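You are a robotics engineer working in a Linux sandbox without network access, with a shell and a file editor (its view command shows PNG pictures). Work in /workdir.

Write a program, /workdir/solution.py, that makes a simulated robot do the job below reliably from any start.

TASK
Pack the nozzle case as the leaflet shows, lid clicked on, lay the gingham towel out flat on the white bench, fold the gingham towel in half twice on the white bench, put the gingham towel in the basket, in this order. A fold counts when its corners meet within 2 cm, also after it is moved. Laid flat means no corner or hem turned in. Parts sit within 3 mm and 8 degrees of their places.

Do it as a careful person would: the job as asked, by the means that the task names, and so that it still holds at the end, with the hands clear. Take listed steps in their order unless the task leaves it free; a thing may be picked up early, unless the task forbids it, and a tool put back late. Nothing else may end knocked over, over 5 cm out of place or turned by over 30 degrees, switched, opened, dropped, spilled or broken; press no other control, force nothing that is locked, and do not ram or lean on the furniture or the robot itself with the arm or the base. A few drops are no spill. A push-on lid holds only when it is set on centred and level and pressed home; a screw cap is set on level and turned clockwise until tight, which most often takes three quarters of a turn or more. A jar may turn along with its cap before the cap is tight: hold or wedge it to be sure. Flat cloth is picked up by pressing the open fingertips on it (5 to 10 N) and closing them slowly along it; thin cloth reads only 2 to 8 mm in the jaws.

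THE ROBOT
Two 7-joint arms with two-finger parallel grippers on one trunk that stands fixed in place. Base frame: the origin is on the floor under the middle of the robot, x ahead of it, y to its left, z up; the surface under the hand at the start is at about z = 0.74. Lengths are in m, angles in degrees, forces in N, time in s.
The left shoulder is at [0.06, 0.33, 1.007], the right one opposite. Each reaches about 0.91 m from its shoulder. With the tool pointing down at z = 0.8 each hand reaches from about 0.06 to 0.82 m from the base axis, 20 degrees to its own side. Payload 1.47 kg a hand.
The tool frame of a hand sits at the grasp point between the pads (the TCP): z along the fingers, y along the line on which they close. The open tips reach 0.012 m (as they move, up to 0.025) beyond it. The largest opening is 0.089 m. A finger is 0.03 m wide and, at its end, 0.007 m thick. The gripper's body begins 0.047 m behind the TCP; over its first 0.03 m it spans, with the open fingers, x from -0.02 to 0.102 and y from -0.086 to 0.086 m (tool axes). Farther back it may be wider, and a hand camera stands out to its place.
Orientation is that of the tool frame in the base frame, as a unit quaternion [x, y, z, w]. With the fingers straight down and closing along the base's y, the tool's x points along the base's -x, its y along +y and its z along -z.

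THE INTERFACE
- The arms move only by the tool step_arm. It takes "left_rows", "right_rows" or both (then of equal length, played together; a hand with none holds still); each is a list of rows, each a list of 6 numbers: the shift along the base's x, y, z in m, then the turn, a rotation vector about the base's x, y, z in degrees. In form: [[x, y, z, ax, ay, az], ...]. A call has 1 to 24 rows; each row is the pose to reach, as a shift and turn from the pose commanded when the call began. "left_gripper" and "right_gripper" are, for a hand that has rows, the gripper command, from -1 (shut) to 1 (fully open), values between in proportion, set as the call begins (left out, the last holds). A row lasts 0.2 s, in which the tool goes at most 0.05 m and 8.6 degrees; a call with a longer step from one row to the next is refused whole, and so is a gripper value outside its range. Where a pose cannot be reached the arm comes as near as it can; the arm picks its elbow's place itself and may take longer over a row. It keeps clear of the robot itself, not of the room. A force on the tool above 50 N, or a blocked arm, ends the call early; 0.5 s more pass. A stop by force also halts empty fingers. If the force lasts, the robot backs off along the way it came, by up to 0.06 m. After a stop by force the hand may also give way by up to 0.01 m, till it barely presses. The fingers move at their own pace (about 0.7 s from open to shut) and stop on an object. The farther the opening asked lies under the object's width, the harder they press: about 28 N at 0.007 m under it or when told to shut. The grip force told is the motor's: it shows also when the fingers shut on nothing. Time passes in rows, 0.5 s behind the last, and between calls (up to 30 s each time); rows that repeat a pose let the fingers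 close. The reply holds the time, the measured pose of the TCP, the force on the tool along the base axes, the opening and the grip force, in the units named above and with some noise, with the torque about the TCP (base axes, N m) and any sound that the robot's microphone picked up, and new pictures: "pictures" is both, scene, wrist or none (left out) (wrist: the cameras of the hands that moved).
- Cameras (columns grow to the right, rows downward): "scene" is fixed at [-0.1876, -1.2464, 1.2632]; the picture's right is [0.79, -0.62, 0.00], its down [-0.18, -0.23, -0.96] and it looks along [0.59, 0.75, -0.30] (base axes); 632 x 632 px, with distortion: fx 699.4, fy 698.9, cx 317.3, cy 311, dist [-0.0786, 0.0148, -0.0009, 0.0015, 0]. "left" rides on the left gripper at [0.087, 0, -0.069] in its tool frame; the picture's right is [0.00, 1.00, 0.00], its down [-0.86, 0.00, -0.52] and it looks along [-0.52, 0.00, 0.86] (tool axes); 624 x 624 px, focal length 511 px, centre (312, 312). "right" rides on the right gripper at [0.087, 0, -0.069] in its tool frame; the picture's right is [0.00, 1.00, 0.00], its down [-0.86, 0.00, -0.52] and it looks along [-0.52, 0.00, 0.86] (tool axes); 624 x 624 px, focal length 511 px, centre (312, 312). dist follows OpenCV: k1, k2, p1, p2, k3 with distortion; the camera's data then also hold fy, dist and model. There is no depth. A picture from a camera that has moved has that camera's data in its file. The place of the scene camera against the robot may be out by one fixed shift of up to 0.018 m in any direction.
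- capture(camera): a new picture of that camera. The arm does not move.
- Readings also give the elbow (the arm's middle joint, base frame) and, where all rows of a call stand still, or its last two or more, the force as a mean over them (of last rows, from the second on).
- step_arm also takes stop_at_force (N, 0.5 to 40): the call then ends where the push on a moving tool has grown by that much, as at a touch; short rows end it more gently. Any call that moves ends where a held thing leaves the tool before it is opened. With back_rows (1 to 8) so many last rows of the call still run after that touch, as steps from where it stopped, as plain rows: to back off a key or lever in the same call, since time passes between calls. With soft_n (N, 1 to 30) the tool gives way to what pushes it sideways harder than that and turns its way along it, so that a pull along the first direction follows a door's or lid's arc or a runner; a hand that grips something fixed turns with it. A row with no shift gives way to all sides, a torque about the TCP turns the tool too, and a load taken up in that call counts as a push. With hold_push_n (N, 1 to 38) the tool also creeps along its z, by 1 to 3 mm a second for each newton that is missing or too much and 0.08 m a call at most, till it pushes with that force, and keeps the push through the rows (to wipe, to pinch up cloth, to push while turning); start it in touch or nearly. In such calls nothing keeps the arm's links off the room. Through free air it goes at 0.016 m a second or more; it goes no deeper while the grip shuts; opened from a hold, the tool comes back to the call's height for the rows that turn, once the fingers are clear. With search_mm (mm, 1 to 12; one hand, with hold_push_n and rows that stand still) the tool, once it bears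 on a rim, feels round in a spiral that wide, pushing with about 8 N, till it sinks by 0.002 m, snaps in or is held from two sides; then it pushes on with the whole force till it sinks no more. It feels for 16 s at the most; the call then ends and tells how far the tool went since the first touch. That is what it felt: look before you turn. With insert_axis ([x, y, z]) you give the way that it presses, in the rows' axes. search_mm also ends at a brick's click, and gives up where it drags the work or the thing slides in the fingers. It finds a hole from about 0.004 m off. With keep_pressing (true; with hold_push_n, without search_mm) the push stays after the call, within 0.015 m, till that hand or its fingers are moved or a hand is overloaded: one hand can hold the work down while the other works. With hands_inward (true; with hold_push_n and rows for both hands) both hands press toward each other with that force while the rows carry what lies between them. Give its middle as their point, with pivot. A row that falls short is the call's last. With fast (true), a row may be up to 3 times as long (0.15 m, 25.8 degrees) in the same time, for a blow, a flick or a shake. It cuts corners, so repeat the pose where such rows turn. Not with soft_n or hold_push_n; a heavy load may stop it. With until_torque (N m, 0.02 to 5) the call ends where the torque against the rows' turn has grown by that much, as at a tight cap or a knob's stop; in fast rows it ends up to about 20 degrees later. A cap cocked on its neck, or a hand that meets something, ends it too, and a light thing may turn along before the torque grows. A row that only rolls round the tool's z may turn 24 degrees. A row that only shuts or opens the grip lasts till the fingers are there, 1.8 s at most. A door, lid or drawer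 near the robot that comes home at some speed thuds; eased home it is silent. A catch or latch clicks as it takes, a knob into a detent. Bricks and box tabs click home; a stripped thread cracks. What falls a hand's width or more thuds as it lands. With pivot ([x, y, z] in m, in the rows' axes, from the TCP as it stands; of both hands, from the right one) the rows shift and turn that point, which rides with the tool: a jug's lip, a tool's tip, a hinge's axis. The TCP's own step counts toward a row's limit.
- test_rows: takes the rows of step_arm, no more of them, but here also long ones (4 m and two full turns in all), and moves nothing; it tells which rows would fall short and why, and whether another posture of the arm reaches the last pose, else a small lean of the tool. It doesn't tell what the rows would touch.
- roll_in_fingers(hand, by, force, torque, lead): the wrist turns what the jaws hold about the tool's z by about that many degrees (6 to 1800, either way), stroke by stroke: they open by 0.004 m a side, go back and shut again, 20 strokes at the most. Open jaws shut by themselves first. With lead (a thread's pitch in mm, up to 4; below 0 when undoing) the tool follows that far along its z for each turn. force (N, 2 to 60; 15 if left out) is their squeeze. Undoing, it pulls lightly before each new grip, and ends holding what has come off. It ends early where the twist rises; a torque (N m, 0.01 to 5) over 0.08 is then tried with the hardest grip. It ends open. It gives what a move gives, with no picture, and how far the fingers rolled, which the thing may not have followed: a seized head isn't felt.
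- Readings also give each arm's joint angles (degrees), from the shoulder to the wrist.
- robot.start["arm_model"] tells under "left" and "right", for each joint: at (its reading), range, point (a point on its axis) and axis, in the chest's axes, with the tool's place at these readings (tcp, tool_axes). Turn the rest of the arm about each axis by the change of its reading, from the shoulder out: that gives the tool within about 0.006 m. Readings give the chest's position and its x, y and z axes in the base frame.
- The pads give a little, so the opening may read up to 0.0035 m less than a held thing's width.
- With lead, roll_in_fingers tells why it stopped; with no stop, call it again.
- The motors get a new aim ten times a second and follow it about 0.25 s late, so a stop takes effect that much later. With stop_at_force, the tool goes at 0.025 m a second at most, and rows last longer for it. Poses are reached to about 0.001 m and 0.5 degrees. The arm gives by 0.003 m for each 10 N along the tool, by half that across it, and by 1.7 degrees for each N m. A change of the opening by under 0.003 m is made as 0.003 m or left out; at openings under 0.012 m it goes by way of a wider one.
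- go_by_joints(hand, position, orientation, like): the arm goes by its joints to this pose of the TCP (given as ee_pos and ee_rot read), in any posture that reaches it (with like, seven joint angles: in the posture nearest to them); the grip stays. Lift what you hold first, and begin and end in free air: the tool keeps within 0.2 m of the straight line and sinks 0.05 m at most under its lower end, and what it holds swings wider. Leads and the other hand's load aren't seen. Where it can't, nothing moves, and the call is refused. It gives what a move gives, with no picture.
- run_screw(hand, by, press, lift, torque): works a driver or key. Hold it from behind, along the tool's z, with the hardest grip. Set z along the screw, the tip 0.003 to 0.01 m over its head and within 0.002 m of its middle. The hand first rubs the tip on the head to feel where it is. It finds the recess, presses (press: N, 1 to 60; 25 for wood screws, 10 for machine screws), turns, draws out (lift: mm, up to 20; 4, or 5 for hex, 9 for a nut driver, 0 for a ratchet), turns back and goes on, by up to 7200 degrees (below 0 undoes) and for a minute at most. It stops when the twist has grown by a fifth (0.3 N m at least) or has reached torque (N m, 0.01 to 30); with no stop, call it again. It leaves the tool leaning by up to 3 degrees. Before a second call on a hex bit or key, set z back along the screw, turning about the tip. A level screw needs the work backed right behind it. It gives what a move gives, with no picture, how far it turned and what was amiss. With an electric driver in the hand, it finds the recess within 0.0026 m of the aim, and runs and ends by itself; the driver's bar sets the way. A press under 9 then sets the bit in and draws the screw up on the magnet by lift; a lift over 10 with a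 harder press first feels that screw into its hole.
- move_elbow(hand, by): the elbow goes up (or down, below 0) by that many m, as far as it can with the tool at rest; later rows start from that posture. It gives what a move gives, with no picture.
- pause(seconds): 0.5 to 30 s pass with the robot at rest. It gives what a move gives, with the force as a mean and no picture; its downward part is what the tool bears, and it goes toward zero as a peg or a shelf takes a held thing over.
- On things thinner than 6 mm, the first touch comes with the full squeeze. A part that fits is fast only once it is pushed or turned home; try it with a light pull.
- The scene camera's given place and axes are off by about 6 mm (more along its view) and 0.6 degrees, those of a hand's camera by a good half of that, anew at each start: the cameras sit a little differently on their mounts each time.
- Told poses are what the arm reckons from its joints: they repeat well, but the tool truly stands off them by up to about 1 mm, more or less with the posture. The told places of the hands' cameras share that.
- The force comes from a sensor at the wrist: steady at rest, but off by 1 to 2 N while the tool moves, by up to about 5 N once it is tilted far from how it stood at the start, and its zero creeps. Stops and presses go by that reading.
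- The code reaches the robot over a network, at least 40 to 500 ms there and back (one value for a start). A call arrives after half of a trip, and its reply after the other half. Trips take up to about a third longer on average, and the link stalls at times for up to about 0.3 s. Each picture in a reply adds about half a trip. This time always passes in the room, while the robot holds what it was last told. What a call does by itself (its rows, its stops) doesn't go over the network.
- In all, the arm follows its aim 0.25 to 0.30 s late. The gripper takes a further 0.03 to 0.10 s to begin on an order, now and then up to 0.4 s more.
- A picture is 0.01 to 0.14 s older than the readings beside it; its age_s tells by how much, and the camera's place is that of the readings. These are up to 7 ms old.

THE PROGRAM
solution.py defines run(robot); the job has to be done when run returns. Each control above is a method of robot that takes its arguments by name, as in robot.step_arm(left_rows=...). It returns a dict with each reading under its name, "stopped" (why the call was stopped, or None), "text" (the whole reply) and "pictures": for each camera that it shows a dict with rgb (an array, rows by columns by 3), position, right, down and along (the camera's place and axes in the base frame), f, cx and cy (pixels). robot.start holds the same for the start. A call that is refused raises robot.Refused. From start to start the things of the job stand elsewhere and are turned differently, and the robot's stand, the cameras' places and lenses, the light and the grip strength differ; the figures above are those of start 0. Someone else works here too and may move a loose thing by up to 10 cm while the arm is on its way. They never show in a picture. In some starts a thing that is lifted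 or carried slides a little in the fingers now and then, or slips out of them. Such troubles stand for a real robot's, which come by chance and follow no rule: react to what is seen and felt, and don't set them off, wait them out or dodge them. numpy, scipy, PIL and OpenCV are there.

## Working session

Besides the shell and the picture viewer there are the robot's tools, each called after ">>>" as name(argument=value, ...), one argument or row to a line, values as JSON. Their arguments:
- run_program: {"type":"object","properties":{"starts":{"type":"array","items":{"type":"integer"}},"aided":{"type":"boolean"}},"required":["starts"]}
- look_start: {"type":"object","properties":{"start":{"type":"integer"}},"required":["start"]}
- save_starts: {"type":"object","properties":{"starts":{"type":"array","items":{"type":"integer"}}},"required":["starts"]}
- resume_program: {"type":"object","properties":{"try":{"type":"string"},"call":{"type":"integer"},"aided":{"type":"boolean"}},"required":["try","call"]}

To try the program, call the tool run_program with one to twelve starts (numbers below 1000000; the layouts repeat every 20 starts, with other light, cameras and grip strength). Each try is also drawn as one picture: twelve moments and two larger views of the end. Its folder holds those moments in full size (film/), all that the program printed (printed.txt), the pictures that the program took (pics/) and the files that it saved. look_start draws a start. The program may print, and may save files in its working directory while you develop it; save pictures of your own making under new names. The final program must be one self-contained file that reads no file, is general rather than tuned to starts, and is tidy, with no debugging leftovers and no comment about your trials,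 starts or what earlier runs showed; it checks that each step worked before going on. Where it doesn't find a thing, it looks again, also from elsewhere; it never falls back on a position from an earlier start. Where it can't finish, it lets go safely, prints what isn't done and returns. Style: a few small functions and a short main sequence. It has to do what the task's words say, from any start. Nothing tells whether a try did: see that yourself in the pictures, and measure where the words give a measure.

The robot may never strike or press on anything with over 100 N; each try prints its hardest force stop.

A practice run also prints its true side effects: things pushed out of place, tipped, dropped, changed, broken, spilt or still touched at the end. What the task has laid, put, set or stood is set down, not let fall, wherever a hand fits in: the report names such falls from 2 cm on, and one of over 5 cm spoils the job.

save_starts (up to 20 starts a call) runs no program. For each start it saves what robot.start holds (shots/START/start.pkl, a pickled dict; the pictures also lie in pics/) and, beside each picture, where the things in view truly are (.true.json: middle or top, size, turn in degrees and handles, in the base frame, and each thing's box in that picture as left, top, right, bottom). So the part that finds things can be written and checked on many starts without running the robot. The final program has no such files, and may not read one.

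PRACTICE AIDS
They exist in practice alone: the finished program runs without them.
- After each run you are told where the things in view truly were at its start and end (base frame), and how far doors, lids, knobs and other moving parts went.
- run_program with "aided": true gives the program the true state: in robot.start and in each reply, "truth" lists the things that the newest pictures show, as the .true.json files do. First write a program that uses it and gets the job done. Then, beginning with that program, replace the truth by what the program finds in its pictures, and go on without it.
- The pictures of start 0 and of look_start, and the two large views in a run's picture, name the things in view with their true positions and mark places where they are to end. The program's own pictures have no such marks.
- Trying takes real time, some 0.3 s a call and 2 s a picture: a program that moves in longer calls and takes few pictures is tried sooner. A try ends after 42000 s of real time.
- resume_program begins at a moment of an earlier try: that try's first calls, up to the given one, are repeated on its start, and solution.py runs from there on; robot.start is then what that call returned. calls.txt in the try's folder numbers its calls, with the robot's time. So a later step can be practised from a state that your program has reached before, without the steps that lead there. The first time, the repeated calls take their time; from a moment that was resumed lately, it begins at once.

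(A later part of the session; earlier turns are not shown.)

>>> run_program(
  starts=[1920,1921,1922,1923,1928,1930,1931,1932,1933,1935,1936,1937],
  aided=true,
)

```text
start 1920: the program ran to its end; ended at 398 s after 236 calls; force stops 0; side effects: none; picture: runs/136_start1920/film.png
truly, at the start (base frame, m): nozzle case middle [0.501, -0.333, 0.76], turned -76.0 degrees; large piping nozzle middle [0.403, -0.291, 0.764], turned -76.0 degrees; large piping nozzle middle [0.35, -0.348, 0.764], turned -76.0 degrees; large piping nozzle middle [0.424, -0.374, 0.764], turned -76.0 degrees; large piping nozzle middle [0.371, -0.431, 0.764], turned -76.0 degrees; small piping nozzle middle [0.34, -0.306, 0.759], turned -76.0 degrees; small piping nozzle middle [0.413, -0.332, 0.759], turned -76.0 degrees; small piping nozzle middle [0.361, -0.39, 0.759], turned -76.0 degrees; small piping nozzle middle [0.434, -0.416, 0.759], turned -76.0 degrees; nozzle case lid middle [0.584, -0.312, 0.769], turned -76.0 degrees; gingham towel middle [0.454, 0.023, 0.762], its own corners [[0.441, 0.047, 0.741], [0.523, -0.1, 0.745], [0.374, -0.082, 0.741], [0.417, 0.193, 0.761]], 21% lying open; white bench top [0.596, 0.045, 0.74], turned -90.0 degrees; draining tray middle [0.462, -0.342, 0.744], turned -76.0 degrees
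truly, at the end (base frame, m): nozzle case middle [0.501, -0.333, 0.76], turned -76.0 degrees; large piping nozzle middle [0.403, -0.291, 0.764], turned -76.0 degrees; large piping nozzle middle [0.35, -0.348, 0.764], turned -76.0 degrees; large piping nozzle middle [0.424, -0.374, 0.764], turned -76.0 degrees; large piping nozzle middle [0.371, -0.431, 0.764], turned -76.0 degrees; small piping nozzle middle [0.34, -0.306, 0.759], turned -76.0 degrees; small piping nozzle middle [0.413, -0.332, 0.759], turned -76.0 degrees; small piping nozzle middle [0.361, -0.39, 0.759], turned -76.0 degrees; small piping nozzle middle [0.434, -0.416, 0.759], turned -76.0 degrees; nozzle case lid middle [0.584, -0.312, 0.769], turned -76.0 degrees; gingham towel middle [0.421, 0.479, 0.749], its own corners [[0.523, 0.389, 0.754], [0.526, 0.404, 0.753], [0.521, 0.392, 0.746], [0.525, 0.388, 0.752]], 25% lying open; white bench top [0.596, 0.045, 0.74], turned -90.0 degrees; basket top [0.435, 0.471, 0.745], turned -93.0 degrees; draining tray middle [0.462, -0.342, 0.744], turned -76.0 degrees; basket middle [0.435, 0.471, 0.762], turned -93.0 degrees; nozzle leaflet middle [0.783, 0.086, 0.873], turned -85.0 degrees
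The case is packed and shut, and the towel lies folded in the basket.

start 1921: the program ran to its end; ended at 505 s after 290 calls; force stops 0; side effects: none; picture: runs/136_start1921/film.png
truly, at the start (base frame, m): nozzle case middle [0.554, -0.339, 0.76], turned -91.0 degrees; large piping nozzle middle [0.471, -0.272, 0.764], turned -91.0 degrees; large piping nozzle middle [0.405, -0.314, 0.764], turned -91.0 degrees; large piping nozzle middle [0.469, -0.358, 0.764], turned -91.0 degrees; large piping nozzle middle [0.402, -0.4, 0.764], turned -91.0 degrees; small piping nozzle middle [0.406, -0.271, 0.759], turned -91.0 degrees; small piping nozzle middle [0.47, -0.315, 0.759], turned -91.0 degrees; small piping nozzle middle [0.404, -0.357, 0.759], turned -91.0 degrees; small piping nozzle middle [0.467, -0.401, 0.759], turned -91.0 degrees; nozzle case lid middle [0.639, -0.341, 0.769], turned -91.0 degrees; gingham towel middle [0.504, 0.023, 0.762], its own corners [[0.491, 0.047, 0.741], [0.573, -0.1, 0.745], [0.424, -0.082, 0.741], [0.467, 0.193, 0.761]], 21% lying open; white bench top [0.646, 0.045, 0.74], turned -90.0 degrees; draining tray middle [0.514, -0.338, 0.744], turned -91.0 degrees
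truly, at the end (base frame, m): nozzle case middle [0.554, -0.339, 0.76], turned -91.0 degrees; large piping nozzle middle [0.471, -0.272, 0.764], turned -91.0 degrees; large piping nozzle middle [0.405, -0.314, 0.764], turned -91.0 degrees; large piping nozzle middle [0.469, -0.358, 0.764], turned -91.0 degrees; large piping nozzle middle [0.402, -0.4, 0.764], turned -91.0 degrees; small piping nozzle middle [0.406, -0.271, 0.759], turned -91.0 degrees; small piping nozzle middle [0.47, -0.315, 0.759], turned -91.0 degrees; small piping nozzle middle [0.404, -0.357, 0.759], turned -91.0 degrees; small piping nozzle middle [0.467, -0.401, 0.759], turned -91.0 degrees; nozzle case lid middle [0.639, -0.341, 0.769], turned -91.0 degrees; gingham towel middle [0.485, 0.462, 0.753], its own corners [[0.594, 0.387, 0.75], [0.572, 0.397, 0.746], [0.591, 0.398, 0.756], [0.593, 0.392, 0.754]], 24% lying open; white bench top [0.646, 0.045, 0.74], turned -90.0 degrees; basket top [0.504, 0.457, 0.745], turned -90.0 degrees; draining tray middle [0.514, -0.338, 0.744], turned -91.0 degrees; basket middle [0.504, 0.457, 0.762], turned -90.0 degrees; nozzle leaflet middle [0.842, 0.038, 0.873], turned -80.0 degrees
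The case is packed and shut, and the towel lies folded in the basket.

start 1922: the program ran to its end; ended at 480 s after 313 calls; force stops 0; side effects: none; picture: runs/136_start1922/film.png
truly, at the start (base frame, m): nozzle case middle [0.554, -0.355, 0.76], turned -86.0 degrees; large piping nozzle middle [0.465, -0.297, 0.764], turned -86.0 degrees; large piping nozzle middle [0.403, -0.344, 0.764], turned -86.0 degrees; large piping nozzle middle [0.471, -0.382, 0.764], turned -86.0 degrees; large piping nozzle middle [0.409, -0.43, 0.764], turned -86.0 degrees; small piping nozzle middle [0.4, -0.301, 0.759], turned -86.0 degrees; small piping nozzle middle [0.468, -0.34, 0.759], turned -86.0 degrees; small piping nozzle middle [0.406, -0.387, 0.759], turned -86.0 degrees; small piping nozzle middle [0.474, -0.425, 0.759], turned -86.0 degrees; nozzle case lid middle [0.639, -0.349, 0.769], turned -86.0 degrees; gingham towel middle [0.504, 0.023, 0.762], its own corners [[0.491, 0.047, 0.741], [0.573, -0.1, 0.745], [0.424, -0.082, 0.741], [0.467, 0.193, 0.761]], 21% lying open; white bench top [0.646, 0.045, 0.74], turned -90.0 degrees; draining tray middle [0.515, -0.358, 0.744], turned -86.0 degrees
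truly, at the end (base frame, m): nozzle case middle [0.554, -0.355, 0.76], turned -86.0 degrees; large piping nozzle middle [0.465, -0.297, 0.764], turned -86.0 degrees; large piping nozzle middle [0.403, -0.344, 0.764], turned -86.0 degrees; large piping nozzle middle [0.471, -0.382, 0.764], turned -86.0 degrees; large piping nozzle middle [0.409, -0.43, 0.764], turned -86.0 degrees; small piping nozzle middle [0.4, -0.301, 0.759], turned -86.0 degrees; small piping nozzle middle [0.468, -0.34, 0.759], turned -86.0 degrees; small piping nozzle middle [0.406, -0.387, 0.759], turned -86.0 degrees; small piping nozzle middle [0.474, -0.425, 0.759], turned -86.0 degrees; nozzle case lid middle [0.639, -0.349, 0.769], turned -86.0 degrees; gingham towel middle [0.472, 0.397, 0.749], its own corners [[0.595, 0.346, 0.756], [0.596, 0.35, 0.756], [0.596, 0.347, 0.746], [0.598, 0.344, 0.756]], 26% lying open; white bench top [0.646, 0.045, 0.74], turned -90.0 degrees; basket top [0.489, 0.397, 0.745], turned -79.0 degrees; draining tray middle [0.515, -0.358, 0.744], turned -86.0 degrees; basket middle [0.489, 0.397, 0.762], turned -79.0 degrees
The case is packed and shut, and the towel lies folded in the basket.

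start 1923: the program ran to its end; ended at 420 s after 273 calls; force stops 0; side effects: none; picture: runs/136_start1923/film.png
truly, at the start (base frame, m): nozzle case middle [0.501, -0.38, 0.76], turned -90.0 degrees; large piping nozzle middle [0.416, -0.316, 0.764], turned -90.0 degrees; large piping nozzle middle [0.351, -0.359, 0.764], turned -90.0 degrees; large piping nozzle middle [0.416, -0.402, 0.764], turned -90.0 degrees; large piping nozzle middle [0.351, -0.445, 0.764], turned -90.0 degrees; small piping nozzle middle [0.351, -0.316, 0.759], turned -90.0 degrees; small piping nozzle middle [0.416, -0.359, 0.759], turned -90.0 degrees; small piping nozzle middle [0.351, -0.402, 0.759], turned -90.0 degrees; small piping nozzle middle [0.416, -0.445, 0.759], turned -90.0 degrees; nozzle case lid middle [0.586, -0.38, 0.769], turned -90.0 degrees; gingham towel middle [0.454, -0.027, 0.762], its own corners [[0.441, -0.003, 0.741], [0.523, -0.15, 0.745], [0.374, -0.132, 0.741], [0.417, 0.143, 0.761]], 21% lying open; white bench top [0.596, -0.005, 0.74], turned -90.0 degrees; draining tray middle [0.461, -0.38, 0.744], turned -90.0 degrees; nozzle leaflet middle [0.792, 0.028, 0.873], turned -95.0 degrees
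truly, at the end (base frame, m): nozzle case middle [0.501, -0.38, 0.76], turned -90.0 degrees; large piping nozzle middle [0.416, -0.316, 0.764], turned -90.0 degrees; large piping nozzle middle [0.351, -0.359, 0.764], turned -90.0 degrees; large piping nozzle middle [0.416, -0.402, 0.764], turned -90.0 degrees; large piping nozzle middle [0.351, -0.445, 0.764], turned -90.0 degrees; small piping nozzle middle [0.351, -0.316, 0.759], turned -90.0 degrees; small piping nozzle middle [0.416, -0.359, 0.759], turned -90.0 degrees; small piping nozzle middle [0.351, -0.402, 0.759], turned -90.0 degrees; small piping nozzle middle [0.416, -0.445, 0.759], turned -90.0 degrees; nozzle case lid middle [0.586, -0.38, 0.769], turned -90.0 degrees; gingham towel middle [0.444, 0.424, 0.749], its own corners [[0.565, 0.362, 0.755], [0.563, 0.37, 0.755], [0.566, 0.368, 0.748], [0.568, 0.362, 0.753]], 26% lying open; white bench top [0.596, -0.005, 0.74], turned -90.0 degrees; basket top [0.452, 0.423, 0.745], turned -82.0 degrees; draining tray middle [0.461, -0.38, 0.744], turned -90.0 degrees; basket middle [0.452, 0.423, 0.762], turned -82.0 degrees; nozzle leaflet middle [0.792, 0.028, 0.873], turned -95.0 degrees
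The case is packed and shut, and the towel lies folded in the basket.

start 1928: the program ran to its end; ended at 435 s after 245 calls; force stops 0; side effects: none; picture: runs/136_start1928/film.png
truly, at the start (base frame, m): nozzle case middle [0.501, -0.28, 0.76], turned -90.0 degrees; large piping nozzle middle [0.416, -0.216, 0.764], turned -90.0 degrees; large piping nozzle middle [0.351, -0.259, 0.764], turned -90.0 degrees; large piping nozzle middle [0.416, -0.302, 0.764], turned -90.0 degrees; large piping nozzle middle [0.351, -0.345, 0.764], turned -90.0 degrees; small piping nozzle middle [0.351, -0.216, 0.759], turned -90.0 degrees; small piping nozzle middle [0.416, -0.259, 0.759], turned -90.0 degrees; small piping nozzle middle [0.351, -0.302, 0.759], turned -90.0 degrees; small piping nozzle middle [0.416, -0.345, 0.759], turned -90.0 degrees; nozzle case lid middle [0.586, -0.28, 0.769], turned -90.0 degrees; gingham towel middle [0.454, 0.073, 0.762], its own corners [[0.441, 0.097, 0.741], [0.523, -0.05, 0.745], [0.374, -0.032, 0.741], [0.417, 0.243, 0.761]], 21% lying open; white bench top [0.596, 0.095, 0.74], turned -90.0 degrees; draining tray middle [0.461, -0.28, 0.744], turned -90.0 degrees; nozzle leaflet middle [0.785, 0.098, 0.873], turned -98.0 degrees
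truly, at the end (base frame, m): nozzle case middle [0.501, -0.28, 0.76], turned -90.0 degrees; large piping nozzle middle [0.416, -0.216, 0.764], turned -90.0 degrees; large piping nozzle middle [0.351, -0.259, 0.764], turned -90.0 degrees; large piping nozzle middle [0.416, -0.302, 0.764], turned -90.0 degrees; large piping nozzle middle [0.351, -0.345, 0.764], turned -90.0 degrees; small piping nozzle middle [0.351, -0.216, 0.759], turned -90.0 degrees; small piping nozzle middle [0.416, -0.259, 0.759], turned -90.0 degrees; small piping nozzle middle [0.351, -0.302, 0.759], turned -90.0 degrees; small piping nozzle middle [0.416, -0.345, 0.759], turned -90.0 degrees; nozzle case lid middle [0.586, -0.28, 0.769], turned -90.0 degrees; gingham towel middle [0.414, 0.484, 0.748], its own corners [[0.523, 0.404, 0.753], [0.526, 0.412, 0.756], [0.522, 0.406, 0.748], [0.522, 0.402, 0.752]], 26% lying open; white bench top [0.596, 0.095, 0.74], turned -90.0 degrees; basket top [0.427, 0.479, 0.745], turned -92.0 degrees; draining tray middle [0.461, -0.28, 0.744], turned -90.0 degrees; basket middle [0.427, 0.479, 0.762], turned -92.0 degrees; nozzle leaflet middle [0.785, 0.098, 0.873], turned -98.0 degrees
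The case is packed and shut, and the towel lies folded in the basket.

start 1930: the program ran to its end; ended at 651 s after 392 calls; force stops 0; side effects: none; picture: runs/136_start1930/film.png
truly, at the start (base frame, m): nozzle case middle [0.554, -0.278, 0.76], turned -92.0 degrees; large piping nozzle middle [0.472, -0.21, 0.764], turned -92.0 degrees; large piping nozzle middle [0.405, -0.25, 0.764], turned -92.0 degrees; large piping nozzle middle [0.468, -0.296, 0.764], turned -92.0 degrees; large piping nozzle middle [0.401, -0.336, 0.764], turned -92.0 degrees; small piping nozzle middle [0.407, -0.207, 0.759], turned -92.0 degrees; small piping nozzle middle [0.47, -0.253, 0.759], turned -92.0 degrees; small piping nozzle middle [0.403, -0.293, 0.759], turned -92.0 degrees; small piping nozzle middle [0.466, -0.339, 0.759], turned -92.0 degrees; nozzle case lid middle [0.639, -0.281, 0.769], turned -92.0 degrees; gingham towel middle [0.504, 0.073, 0.762], its own corners [[0.491, 0.097, 0.741], [0.573, -0.05, 0.745], [0.424, -0.032, 0.741], [0.467, 0.243, 0.761]], 21% lying open; white bench top [0.646, 0.095, 0.74], turned -90.0 degrees; draining tray middle [0.514, -0.276, 0.744], turned -92.0 degrees
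truly, at the end (base frame, m): nozzle case middle [0.554, -0.278, 0.76], turned -92.0 degrees; large piping nozzle middle [0.472, -0.21, 0.764], turned -92.0 degrees; large piping nozzle middle [0.405, -0.25, 0.764], turned -92.0 degrees; large piping nozzle middle [0.468, -0.296, 0.764], turned -92.0 degrees; large piping nozzle middle [0.401, -0.336, 0.764], turned -92.0 degrees; small piping nozzle middle [0.407, -0.207, 0.759], turned -92.0 degrees; small piping nozzle middle [0.47, -0.253, 0.759], turned -92.0 degrees; small piping nozzle middle [0.403, -0.293, 0.759], turned -92.0 degrees; small piping nozzle middle [0.466, -0.339, 0.759], turned -92.0 degrees; nozzle case lid middle [0.639, -0.281, 0.769], turned -92.0 degrees; gingham towel middle [0.469, 0.452, 0.749], its own corners [[0.579, 0.382, 0.758], [0.574, 0.386, 0.762], [0.58, 0.382, 0.746], [0.581, 0.378, 0.758]], 25% lying open; white bench top [0.646, 0.095, 0.74], turned -90.0 degrees; basket top [0.479, 0.448, 0.745], turned -85.0 degrees; draining tray middle [0.514, -0.276, 0.744], turned -92.0 degrees; basket middle [0.479, 0.448, 0.762], turned -85.0 degrees; nozzle leaflet middle [0.805, 0.079, 0.873], turned -83.0 degrees
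The case is packed and shut, and the towel lies folded in the basket.

start 1931: the program ran to its end; ended at 577 s after 298 calls; force stops 0; side effects: none; picture: runs/136_start1931/film.png
truly, at the start (base frame, m): nozzle case middle [0.501, -0.28, 0.76], turned -90.0 degrees; large piping nozzle middle [0.416, -0.216, 0.764], turned -90.0 degrees; large piping nozzle middle [0.351, -0.259, 0.764], turned -90.0 degrees; large piping nozzle middle [0.416, -0.302, 0.764], turned -90.0 degrees; large piping nozzle middle [0.351, -0.345, 0.764], turned -90.0 degrees; small piping nozzle middle [0.351, -0.216, 0.759], turned -90.0 degrees; small piping nozzle middle [0.416, -0.259, 0.759], turned -90.0 degrees; small piping nozzle middle [0.351, -0.302, 0.759], turned -90.0 degrees; small piping nozzle middle [0.416, -0.345, 0.759], turned -90.0 degrees; nozzle case lid middle [0.586, -0.28, 0.769], turned -90.0 degrees; gingham towel middle [0.454, 0.073, 0.762], its own corners [[0.441, 0.097, 0.741], [0.523, -0.05, 0.745], [0.374, -0.032, 0.741], [0.417, 0.243, 0.761]], 21% lying open; white bench top [0.596, 0.095, 0.74], turned -90.0 degrees; basket top [0.441, 0.454, 0.745], turned -99.0 degrees; draining tray middle [0.461, -0.28, 0.744], turned -90.0 degrees; nozzle leaflet middle [0.78, 0.11, 0.873], turned -105.0 degrees
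truly, at the end (base frame, m): nozzle case middle [0.507, -0.283, 0.76], turned -91.0 degrees; large piping nozzle middle [0.423, -0.217, 0.764], turned -91.0 degrees; large piping nozzle middle [0.358, -0.259, 0.764], turned -91.0 degrees; large piping nozzle middle [0.422, -0.303, 0.764], turned -91.0 degrees; large piping nozzle middle [0.357, -0.345, 0.764], turned -91.0 degrees; small piping nozzle middle [0.358, -0.216, 0.759], turned -91.0 degrees; small piping nozzle middle [0.423, -0.26, 0.759], turned -91.0 degrees; small piping nozzle middle [0.357, -0.302, 0.759], turned -91.0 degrees; small piping nozzle middle [0.422, -0.346, 0.759], turned -91.0 degrees; nozzle case lid middle [0.592, -0.283, 0.769], turned -91.0 degrees; gingham towel middle [0.431, 0.462, 0.749], its own corners [[0.521, 0.363, 0.756], [0.52, 0.37, 0.757], [0.528, 0.369, 0.746], [0.526, 0.363, 0.755]], 26% lying open; basket top [0.441, 0.454, 0.745], turned -99.0 degrees; draining tray middle [0.467, -0.282, 0.744], turned -91.0 degrees; basket middle [0.441, 0.454, 0.762], turned -99.0 degrees; nozzle leaflet middle [0.78, 0.11, 0.873], turned -105.0 degrees
The case is packed and shut, and the towel lies folded in the basket.

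start 1932: the program ran to its end; ended at 74 s after 48 calls; force stops 0; side effects: none; picture: runs/136_start1932/film.png
truly, at the start (base frame, m): nozzle case middle [0.605, -0.347, 0.76], turned -91.0 degrees; large piping nozzle middle [0.521, -0.281, 0.764], turned -91.0 degrees; large piping nozzle middle [0.455, -0.323, 0.764], turned -91.0 degrees; large piping nozzle middle [0.52, -0.367, 0.764], turned -91.0 degrees; large piping nozzle middle [0.454, -0.409, 0.764], turned -91.0 degrees; small piping nozzle middle [0.456, -0.28, 0.759], turned -91.0 degrees; small piping nozzle middle [0.52, -0.324, 0.759], turned -91.0 degrees; small piping nozzle middle [0.455, -0.366, 0.759], turned -91.0 degrees; small piping nozzle middle [0.519, -0.41, 0.759], turned -91.0 degrees; nozzle case lid middle [0.69, -0.348, 0.769], turned -91.0 degrees; gingham towel middle [0.554, -0.027, 0.762], its own corners [[0.541, -0.002, 0.741], [0.623, -0.15, 0.745], [0.474, -0.132, 0.741], [0.517, 0.143, 0.761]], 21% lying open; white bench top [0.696, -0.005, 0.74], turned -90.0 degrees; draining tray middle [0.565, -0.346, 0.744], turned -91.0 degrees
truly, at the end (base frame, m): nozzle case middle [0.605, -0.347, 0.76], turned -91.0 degrees; large piping nozzle middle [0.521, -0.281, 0.764], turned -91.0 degrees; large piping nozzle middle [0.455, -0.323, 0.764], turned -91.0 degrees; large piping nozzle middle [0.52, -0.367, 0.764], turned -91.0 degrees; large piping nozzle middle [0.454, -0.409, 0.764], turned -91.0 degrees; small piping nozzle middle [0.456, -0.28, 0.759], turned -91.0 degrees; small piping nozzle middle [0.52, -0.324, 0.759], turned -91.0 degrees; small piping nozzle middle [0.455, -0.366, 0.759], turned -91.0 degrees; small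 piping nozzle middle [0.519, -0.41, 0.759], turned -91.0 degrees; nozzle case lid middle [0.69, -0.348, 0.769], turned -91.0 degrees; gingham towel middle [0.554, -0.027, 0.762], its own corners [[0.541, -0.002, 0.741], [0.623, -0.15, 0.745], [0.474, -0.132, 0.741], [0.517, 0.143, 0.761]], 21% lying open; white bench top [0.696, -0.005, 0.74], turned -90.0 degrees; basket top [0.534, 0.402, 0.745], turned -83.0 degrees; draining tray middle [0.565, -0.346, 0.744], turned -91.0 degrees; basket middle [0.534, 0.402, 0.762], turned -83.0 degrees; nozzle leaflet middle [0.863, -0.004, 0.873], turned -85.0 degrees
  return _methods._mean(a, axis=axis, dtype=dtype,
  ret = um.true_divide(
Stopped: row 1 steps farther than a row can; nothing moved. Not done: lay the towel flat, fold it twice, put it in the basket.

start 1933: the program ran to its end; ended at 680 s after 448 calls; force stops 1, the hardest at 50 N; side effects: none; picture: runs/136_start1933/film.png
truly, at the start (base frame, m): nozzle case middle [0.453, -0.385, 0.76], turned -93.0 degrees; large piping nozzle middle [0.372, -0.316, 0.764], turned -93.0 degrees; large piping nozzle middle [0.305, -0.355, 0.764], turned -93.0 degrees; large piping nozzle middle [0.367, -0.402, 0.764], turned -93.0 degrees; large piping nozzle middle [0.3, -0.441, 0.764], turned -93.0 degrees; small piping nozzle middle [0.307, -0.312, 0.759], turned -93.0 degrees; small piping nozzle middle [0.37, -0.359, 0.759], turned -93.0 degrees; small piping nozzle middle [0.302, -0.398, 0.759], turned -93.0 degrees; small piping nozzle middle [0.365, -0.445, 0.759], turned -93.0 degrees; nozzle case lid middle [0.538, -0.39, 0.769], turned -93.0 degrees; gingham towel middle [0.404, -0.027, 0.762], its own corners [[0.391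, -0.003, 0.741], [0.473, -0.15, 0.745], [0.324, -0.132, 0.741], [0.367, 0.143, 0.761]], 21% lying open; white bench top [0.546, -0.005, 0.74], turned -90.0 degrees; basket top [0.399, 0.371, 0.745], turned -89.0 degrees; draining tray middle [0.413, -0.383, 0.744], turned -93.0 degrees; nozzle leaflet middle [0.716, -0.041, 0.873], turned -84.0 degrees; basket middle [0.399, 0.371, 0.762], turned -89.0 degrees
truly, at the end (base frame, m): nozzle case middle [0.453, -0.385, 0.76], turned -93.0 degrees; large piping nozzle middle [0.372, -0.316, 0.764], turned -93.0 degrees; large piping nozzle middle [0.305, -0.355, 0.764], turned -93.0 degrees; large piping nozzle middle [0.367, -0.402, 0.764], turned -93.0 degrees; large piping nozzle middle [0.3, -0.441, 0.764], turned -93.0 degrees; small piping nozzle middle [0.307, -0.312, 0.759], turned -93.0 degrees; small piping nozzle middle [0.37, -0.359, 0.759], turned -93.0 degrees; small piping nozzle middle [0.302, -0.398, 0.759], turned -93.0 degrees; small piping nozzle middle [0.365, -0.445, 0.759], turned -93.0 degrees; nozzle case lid middle [0.538, -0.39, 0.769], turned -93.0 degrees; gingham towel middle [0.316, -0.052, 0.752], its own corners [[0.31, -0.121, 0.741], [0.343, -0.087, 0.741], [0.385, 0.046, 0.741], [0.356, 0.082, 0.741]], 30% lying open; basket top [0.417, 0.346, 0.745], turned -87.0 degrees; draining tray middle [0.413, -0.383, 0.744], turned -93.0 degrees
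timeout

start 1935: the program ran to its end; ended at 682 s after 311 calls; force stops 0; side effects: none; picture: runs/136_start1935/film.png
truly, at the start (base frame, m): nozzle case middle [0.501, -0.28, 0.76], turned -90.0 degrees; large piping nozzle middle [0.416, -0.216, 0.764], turned -90.0 degrees; large piping nozzle middle [0.351, -0.259, 0.764], turned -90.0 degrees; large piping nozzle middle [0.416, -0.302, 0.764], turned -90.0 degrees; large piping nozzle middle [0.351, -0.345, 0.764], turned -90.0 degrees; small piping nozzle middle [0.351, -0.216, 0.759], turned -90.0 degrees; small piping nozzle middle [0.416, -0.259, 0.759], turned -90.0 degrees; small piping nozzle middle [0.351, -0.302, 0.759], turned -90.0 degrees; small piping nozzle middle [0.416, -0.345, 0.759], turned -90.0 degrees; nozzle case lid middle [0.586, -0.28, 0.769], turned -90.0 degrees; gingham towel middle [0.454, 0.073, 0.762], its own corners [[0.441, 0.097, 0.741], [0.523, -0.05, 0.745], [0.374, -0.032, 0.741], [0.417, 0.243, 0.761]], 21% lying open; white bench top [0.596, 0.095, 0.74], turned -90.0 degrees; draining tray middle [0.461, -0.28, 0.744], turned -90.0 degrees; nozzle leaflet middle [0.813, 0.062, 0.873], turned -88.0 degrees
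truly, at the end (base frame, m): nozzle case middle [0.501, -0.28, 0.76], turned -90.0 degrees; large piping nozzle middle [0.416, -0.216, 0.764], turned -90.0 degrees; large piping nozzle middle [0.351, -0.259, 0.764], turned -90.0 degrees; large piping nozzle middle [0.416, -0.302, 0.764], turned -90.0 degrees; large piping nozzle middle [0.351, -0.345, 0.764], turned -90.0 degrees; small piping nozzle middle [0.39, -0.249, 0.759], turned -88.0 degrees; small piping nozzle middle [0.416, -0.259, 0.759], turned -90.0 degrees; small piping nozzle middle [0.351, -0.302, 0.759], turned -90.0 degrees; small piping nozzle middle [0.416, -0.345, 0.759], turned -90.0 degrees; nozzle case lid middle [0.586, -0.28, 0.769], turned -90.0 degrees; gingham towel middle [0.431, 0.089, 0.743], its own corners [[0.542, 0.018, 0.749], [0.547, 0.021, 0.748], [0.544, 0.016, 0.741], [0.544, 0.011, 0.752]], 27% lying open; white bench top [0.596, 0.095, 0.74], turned -90.0 degrees; basket top [0.471, 0.496, 0.745], turned -87.0 degrees; draining tray middle [0.461, -0.28, 0.744], turned -90.0 degrees; basket middle [0.471, 0.496, 0.762], turned -87.0 degrees
timeout

start 1936: the program ran to its end; ended at 681 s after 396 calls; force stops 0; side effects: nz towel is still touched; picture: runs/136_start1936/film.png
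truly, at the start (base frame, m): nozzle case middle [0.601, -0.38, 0.76], turned -90.0 degrees; large piping nozzle middle [0.516, -0.316, 0.764], turned -90.0 degrees; large piping nozzle middle [0.451, -0.359, 0.764], turned -90.0 degrees; large piping nozzle middle [0.516, -0.402, 0.764], turned -90.0 degrees; large piping nozzle middle [0.451, -0.445, 0.764], turned -90.0 degrees; small piping nozzle middle [0.451, -0.316, 0.759], turned -90.0 degrees; small piping nozzle middle [0.516, -0.359, 0.759], turned -90.0 degrees; small piping nozzle middle [0.451, -0.402, 0.759], turned -90.0 degrees; small piping nozzle middle [0.516, -0.445, 0.759], turned -90.0 degrees; nozzle case lid middle [0.686, -0.38, 0.769], turned -90.0 degrees; gingham towel middle [0.554, -0.027, 0.762], its own corners [[0.541, -0.003, 0.741], [0.623, -0.15, 0.745], [0.474, -0.132, 0.741], [0.517, 0.143, 0.761]], 21% lying open; white bench top [0.696, -0.005, 0.74], turned -90.0 degrees; draining tray middle [0.561, -0.38, 0.744], turned -90.0 degrees; basket middle [0.541, 0.351, 0.762], turned -99.0 degrees
truly, at the end (base frame, m): nozzle case middle [0.6, -0.381, 0.76], turned -90.0 degrees; large piping nozzle middle [0.514, -0.317, 0.764], turned -90.0 degrees; large piping nozzle middle [0.449, -0.356, 0.764], turned -90.0 degrees; large piping nozzle middle [0.514, -0.4, 0.764], turned -90.0 degrees; large piping nozzle middle [0.448, -0.442, 0.764], turned -90.0 degrees; small piping nozzle middle [0.449, -0.314, 0.759], turned -89.0 degrees; small piping nozzle middle [0.512, -0.357, 0.759], turned -89.0 degrees; small piping nozzle middle [0.449, -0.4, 0.759], turned -90.0 degrees; small piping nozzle middle [0.513, -0.443, 0.759], turned -90.0 degrees; nozzle case lid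 middle [0.685, -0.391, 0.769], turned -90.0 degrees; gingham towel middle [0.539, -0.055, 0.742], its own corners [[0.402, 0.195, 0.74], [0.365, -0.277, 0.74], [0.677, -0.302, 0.75], [0.708, 0.16, 0.761]], 100% lying open; white bench top [0.696, -0.005, 0.74], turned -90.0 degrees; basket top [0.541, 0.351, 0.745], turned -99.0 degrees; basket middle [0.541, 0.351, 0.762], turned -99.0 degrees; draining tray middle [0.56, -0.382, 0.744], turned -90.0 degrees
timeout

start 1937: the program ran to its end; ended at 407 s after 232 calls; force stops 0; side effects: none; picture: runs/136_start1937/film.png
truly, at the start (base frame, m): nozzle case middle [0.552, -0.269, 0.76], turned -89.0 degrees; large piping nozzle middle [0.466, -0.206, 0.764], turned -89.0 degrees; large piping nozzle middle [0.402, -0.25, 0.764], turned -89.0 degrees; large piping nozzle middle [0.467, -0.292, 0.764], turned -89.0 degrees; large piping nozzle middle [0.403, -0.336, 0.764], turned -89.0 degrees; small piping nozzle middle [0.401, -0.207, 0.759], turned -89.0 degrees; small piping nozzle middle [0.467, -0.249, 0.759], turned -89.0 degrees; small piping nozzle middle [0.402, -0.293, 0.759], turned -89.0 degrees; small piping nozzle middle [0.468, -0.335, 0.759], turned -89.0 degrees; nozzle case lid middle [0.637, -0.268, 0.769], turned -89.0 degrees; gingham towel middle [0.504, 0.073, 0.762], its own corners [[0.491, 0.097, 0.741], [0.573, -0.05, 0.745], [0.424, -0.032, 0.741], [0.467, 0.243, 0.761]], 21% lying open; white bench top [0.646, 0.095, 0.74], turned -90.0 degrees; draining tray middle [0.512, -0.27, 0.744], turned -89.0 degrees
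truly, at the end (base frame, m): nozzle case middle [0.552, -0.269, 0.76], turned -89.0 degrees; large piping nozzle middle [0.466, -0.206, 0.764], turned -89.0 degrees; large piping nozzle middle [0.402, -0.25, 0.764], turned -89.0 degrees; large piping nozzle middle [0.467, -0.292, 0.764], turned -89.0 degrees; large piping nozzle middle [0.403, -0.336, 0.764], turned -89.0 degrees; small piping nozzle middle [0.401, -0.207, 0.759], turned -89.0 degrees; small piping nozzle middle [0.467, -0.249, 0.759], turned -89.0 degrees; small piping nozzle middle [0.402, -0.293, 0.759], turned -89.0 degrees; small piping nozzle middle [0.468, -0.335, 0.759], turned -89.0 degrees; nozzle case lid middle [0.637, -0.268, 0.769], turned -89.0 degrees; gingham towel middle [0.484, 0.465, 0.749], its own corners [[0.594, 0.386, 0.754], [0.587, 0.398, 0.755], [0.594, 0.391, 0.746], [0.594, 0.386, 0.752]], 26% lying open; white bench top [0.646, 0.095, 0.74], turned -90.0 degrees; basket top [0.499, 0.455, 0.745], turned -88.0 degrees; draining tray middle [0.512, -0.27, 0.744], turned -89.0 degrees; basket middle [0.499, 0.455, 0.762], turned -88.0 degrees
The case is packed and shut, and the towel lies folded in the basket.
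```

```bash
cd /workdir && python3 sum4.py 136 2>&1 | tail -60; tail -30 runs/136_start1932/log.txt; cat runs/136_start1932/printed.txt | tail -30
```

```text
1920 start:.21 f1:.92 n1:.98 sq-6>23(18) flat:.96 
   once y156,158,-154,-160 x5,2,-5,-2 z9,9,1,6 Y2.8 X6.4 UNPATTED 11/11 y-1,6,0,-5 x0,1,-3,1 z10,9,1,9 pull[.05@22] LAID 12/12 y-1,7,0,-5 x0,2,-2,2 z8,8,1,7 cr3.2/2.0 BASKET 16/16 y-4,11,-1,-5 x-1,2,-3,1 z14,13,6,12
1921 start:.21 f1:.95 [pd] n1miss:.32 f1:.89 n1:.99 sq7>27(-21) flat:.97 
   once y-172,-112,144,140 x5,-13,0,9 z8,5,2,1 Y2.7 X10.8 UNPATTED 63/63 y-18,42,-10,-14 x4,-12,4,4 z3,4,9,5 pull[.05@1] LAID 65/65 y-19,44,-10,-15 x4,-12,4,4 z2,2,8,5 cr3.2/5.2 BASKET 24/24 y-6,4,4,-2 x6,-16,4,6 z10,6,16,14
1922 start:.21 f1:.87 n1:.95 sq4>17(9) sq17>27(19) flat:.97 
   once y156,158,-156,-158 x4,2,-5,-2 z2,1,2,9 Y2.9 X6.5 UNPATTED 12/21 y4,6,-5,-4 x-1,2,-2,0 z16,18,1,15 pull[.09@31] LAID 11/16 y4,6,-4,-5 x0,2,-2,0 z12,13,1,14 cr3.6/1.9 BASKET 6/11 y-1,3,0,-3 x-1,0,0,2 z16,16,6,16
1923 start:.20 f1:.91 n1:.98 sq-3>19(16) flat:.95 
   once y154,160,-155,-160 x3,-2,-1,-1 z8,9,5,11 Y2.9 X6.8 UNPATTED 8/10 y-1,4,0,-4 x0,0,0,0 z12,13,4,11 pull[-.03@28] LAID 9/9 y-1,5,1,-4 x0,0,0,1 z10,10,3,10 cr3.6/2.2 BASKET 9/10 y-4,4,2,-4 x0,-2,0,2 z15,15,8,13
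1928 start:.20 f1:.92 n1:.99 sq4>24(14) flat:.98 
   once y155,160,-156,-160 x5,3,-6,-2 z2,1,3,6 Y2.7 X6.0 UNPATTED 16/17 y1,9,-4,-6 x0,4,-4,0 z9,10,2,9 pull[-.07@25] LAID 16/17 y0,9,-4,-6 x-1,4,-4,0 z8,9,2,8 cr3.6/2.0 BASKET 11/11 y-2,6,0,-4 x0,3,-1,-1 z13,16,8,12
1930 start:.21 f1:.86 n1:.99 [pd] tease1miss:1 n-1:.99 sq-11>14(17) sq14>21(20) flat:.96 
   once y153,162,-154,-160 x5,3,-5,-4 z4,2,1,19 Y2.9 X6.8 UNPATTED 11/23 y1,5,0,-6 x0,-2,0,2 z17,23,1,16 pull[.35@16 -.03@22] LAID 11/18 y1,5,1,-6 x-2,0,0,2 z12,19,1,12 cr3.2/2.2 BASKET 11/18 y0,4,0,-4 x0,-4,2,2 z18,22,6,18
1931 start:.21 f1:.87 n1:.99 sq5>19(10) flat:.98 
   once y154,157,-152,-160 x7,5,-13,1 z2,1,5,15 Y2.5 X6.4 UNPATTED 10/15 y-1,6,0,-4 x-4,2,0,2 z14,14,1,15 pull[.27@14 -.01@18] LAID 12/13 y-1,7,0,-5 x-4,1,0,2 z12,12,1,12 cr3.1/2.0 BASKET 9/14 y-3,4,3,-3 x-3,-4,4,2 z16,17,6,15
1932 start:.21 [pd] f1miss:.21 [pd] f1miss:.21 !flatten Refusedrow 1 steps farther than a row ca f1:.21 !flatten Refusedrow 1 steps farther than a row ca
1933 start:.21 f1:.90 n1:.99 [pd] squaredmiss:.94 squaredmiss:.97 n-1:.99 sq8>20(14) flat:.98 
   once y156,160,-154,-162 x2,-2,0,1 z8,8,5,7 !fold_again missed a layer of the towel pull[] [pd] fold2miss:.50 
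   once y156,160,-154,-161 x0,-4,2,2 z7,8,5,7 !fold_again missed a layer of the towel pull[] [pd] fold2miss:.50 
   once y152,156,-152,-157 x-33,-34,32,34 z7,7,5,7 !fold_again missed a layer of the towel pull[] [pd] fold2miss:.50 
   once y153,156,-152,-158 x-28,-34,30,32 z7,8,5,7 Y36.5 X2.9 !fold_again stopped in row 4 left hand: the held  pull[] [pd] fold2miss:.30 fold2miss:.30 [pd] f1miss:.30 [pd] !TIMEOUT
1935 start:.21 f1:.88 n1:.99 n-1:.99 sq1>15(8) sq15>23(15) flat:.96 
   once y154,161,-154,-160 x4,4,-3,-5 z6,9,1,12 Y2.8 X4.4 UNPATTED 9/16 y3,3,-2,-5 x-2,2,1,-2 z15,16,1,16 pull[.48@18 -.02@24] LAID 10/12 y2,4,0,-6 x-2,3,0,0 z9,8,1,12 !TIMEOUT
1936 start:.21 f1:.87 f1:.88 f1:.98 n1:1 f1:.76 [pd] n1:.88 f1:.98 n1:1 !TIMEOUT
1937 start:.21 f1:.99 n1:1 sq-8>19(2) flat:.97 
   once y156,158,-154,-158 x6,-1,-3,-3 z9,10,1,11 Y2.9 X6.8 UNPATTED 14/19 y0,8,-4,-4 x2,-5,1,1 z13,14,1,13 pull[.02@32] LAID 15/15 y-1,9,-2,-5 x2,-4,0,2 z11,11,1,10 cr4.0/4.4 BASKET 14/14 y-4,8,1,-4 x2,-5,2,2 z14,15,6,12
    43.8 l[0.5209, 0.1353, 0.8493]y180 F[-0.1, 0.1, -0.1] o40.0 e[0.17, 0.26, 1.28] r[0.4795, -0.1201, 0.8493]y180 F[0.0, -0.2, 0.3] o39.6 e[0.16, -0.32, 1.28] w0.040  
  > corner_shift ( [0.5217 0.148 ] 135) = [-0.0092  0.    ]
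  > corner_shift ( [ 0.4777 -0.129 ] -135) = None
MISS spread the towel is not where it was seen
STEP put_down 45.5
    46.5 l[0.5209, 0.1353, 0.8494]y180 F[-0.1, -0.1, -0.2] o40.0 e[0.17, 0.26, 1.28] r[0.48, -0.1194, 0.8494]y180 F[0.0, -0.1, 0.3] o39.6 e[0.17, -0.32, 1.28] w0.040  
    47.4 l[0.5202, 0.1357, 0.8692]y180 F[-0.2, -0.3, -0.1] o40.0 e[0.16, 0.27, 1.28] r[0.4795, -0.1194, 0.8695]y180 F[-0.1, -0.4, 0.0] o39.6 e[0.15, -0.31, 1.29]   
    49.0 l[0.4575, 0.0577, 1.0745]y180 F[0.2, 0.0, -1.3] o88.9 e[0.06, 0.34, 1.3] r[0.4724, -0.3257, 0.9018]y180 F[-0.2, 0.1, 0.7] o88.9 e[0.08, -0.31, 1.3] w0.089  
    51.1 l[0.4197, 0.0114, 1.1951]y180 F[0.2, -0.2, -1.7] o88.9 e[0.05, 0.35, 1.3] r[0.4687, -0.4475, 0.9199]y180 F[-0.1, 0.1, 0.3] o88.9 e[0.09, -0.33, 1.3] w0.089  
LOOK 005_left_overview t= 52.7 real=46 mountq 0.90
    54.5 l[0.5118, 0.1175, 1.0202]y180 F[0.0, -0.1, -0.1] o88.9 e[0.1, 0.31, 1.3]   
    55.6 l[0.5487, 0.1605, 0.9515]y180 F[0.0, -0.2, 0.5] o88.9 e[0.15, 0.28, 1.29]   
STATE spreadf1miss [279, 159, 316, 31] [13, 12, 7, 16] 0.212
    58.1 l[0.5277, 0.1424, 0.8775]y180 F[0.1, -0.2, -0.1] o40.0 e[0.16, 0.27, 1.28] r[0.4777, -0.2174, 0.8697]y180 F[-0.1, 0.0, 0.0] o40.5 e[0.12, -0.32, 1.3] w0.040  
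    58.1 l[0.5277, 0.1424, 0.8775]y180 F[0.1, -0.2, -0.1] o40.0 e[0.16, 0.27, 1.28] r[0.4777, -0.2174, 0.8697]y180 F[-0.1, 0.0, 0.0] o40.5 e[0.12, -0.32, 1.3] w0.040  
SETBACK flatten Refused('row 1 steps farther than a row can; nothing moved')
    59.8 l[0.5277, 0.1424, 0.8775]y180 F[0.1, -0.1, 0.1] o40.0 e[0.16, 0.27, 1.28] r[0.4776, -0.2156, 0.8695]y180 F[-0.1, -0.2, 0.0] o40.5 e[0.12, -0.32, 1.3] w0.040  
    60.7 l[0.5284, 0.1419, 0.8774]y180 F[0.1, 0.0, 0.0] o40.0 e[0.16, 0.27, 1.28] r[0.4775, -0.2157, 0.8695]y180 F[0.0, -0.2, 0.0] o40.5 e[0.12, -0.32, 1.3]   
STEP flatten 60.7
    62.4 l[0.4597, 0.0613, 1.0763]y180 F[0.4, 0.0, -1.4] o88.9 e[0.06, 0.34, 1.3] r[0.4718, -0.3618, 0.9017]y180 F[0.1, 0.0, -0.1] o88.9 e[0.08, -0.32, 1.3] w0.089  
    64.4 l[0.4204, 0.0108, 1.1957]y180 F[0.1, -0.1, -1.7] o88.9 e[0.05, 0.35, 1.3] r[0.4683, -0.4483, 0.9197]y180 F[0.0, -0.2, 0.1] o88.9 e[0.09, -0.33, 1.3] w0.089  
LOOK 006_left_overview t= 66.1 real=57 mountq 0.90
    67.9 l[0.5117, 0.1169, 1.0204]y180 F[-0.2, -0.1, -0.2] o88.9 e[0.1, 0.31, 1.3]   
    69.0 l[0.549, 0.1619, 0.9506]y180 F[0.1, -0.1, 0.2] o88.9 e[0.15, 0.28, 1.29]   
STATE spreadf1 [279, 160, 316, 31] [13, 11, 7, 15] 0.212
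    71.4 l[0.528, 0.1414, 0.8772]y180 F[0.0, -0.2, 0.1] o40.5 e[0.16, 0.26, 1.28] r[0.4781, -0.2167, 0.87]y180 F[0.0, 0.0, 0.3] o39.6 e[0.12, -0.32, 1.3] w0.040  
    71.4 l[0.528, 0.1414, 0.8772]y180 F[0.0, -0.2, 0.1] o40.5 e[0.16, 0.26, 1.28] r[0.4781, -0.2167, 0.87]y180 F[0.0, 0.0, 0.3] o39.6 e[0.12, -0.32, 1.3] w0.040  
SETBACK flatten Refused('row 1 steps farther than a row can; nothing moved')
    73.2 l[0.528, 0.1415, 0.8772]y180 F[0.1, -0.2, 0.1] o40.5 e[0.16, 0.26, 1.28] r[0.4771, -0.2153, 0.87]y180 F[0.0, -0.1, 0.2] o39.6 e[0.12, -0.32, 1.3] w0.040  
    74.0 l[0.5279, 0.1414, 0.8772]y180 F[0.1, -0.2, 0.0] o40.5 e[0.16, 0.26, 1.28] r[0.4771, -0.2155, 0.87]y180 F[-0.1, -0.2, 0.1] o39.6 e[0.12, -0.32, 1.3]   
numpy/_core/fromnumeric.py:3860: RuntimeWarning: Mean of empty slice.
  return _methods._mean(a, axis=axis, dtype=dtype,
numpy/_core/_methods.py:136: RuntimeWarning: invalid value encountered in divide
  ret = um.true_divide(
Stopped: row 1 steps farther than a row can; nothing moved. Not done: lay the towel flat, fold it twice, put it in the basket.
```

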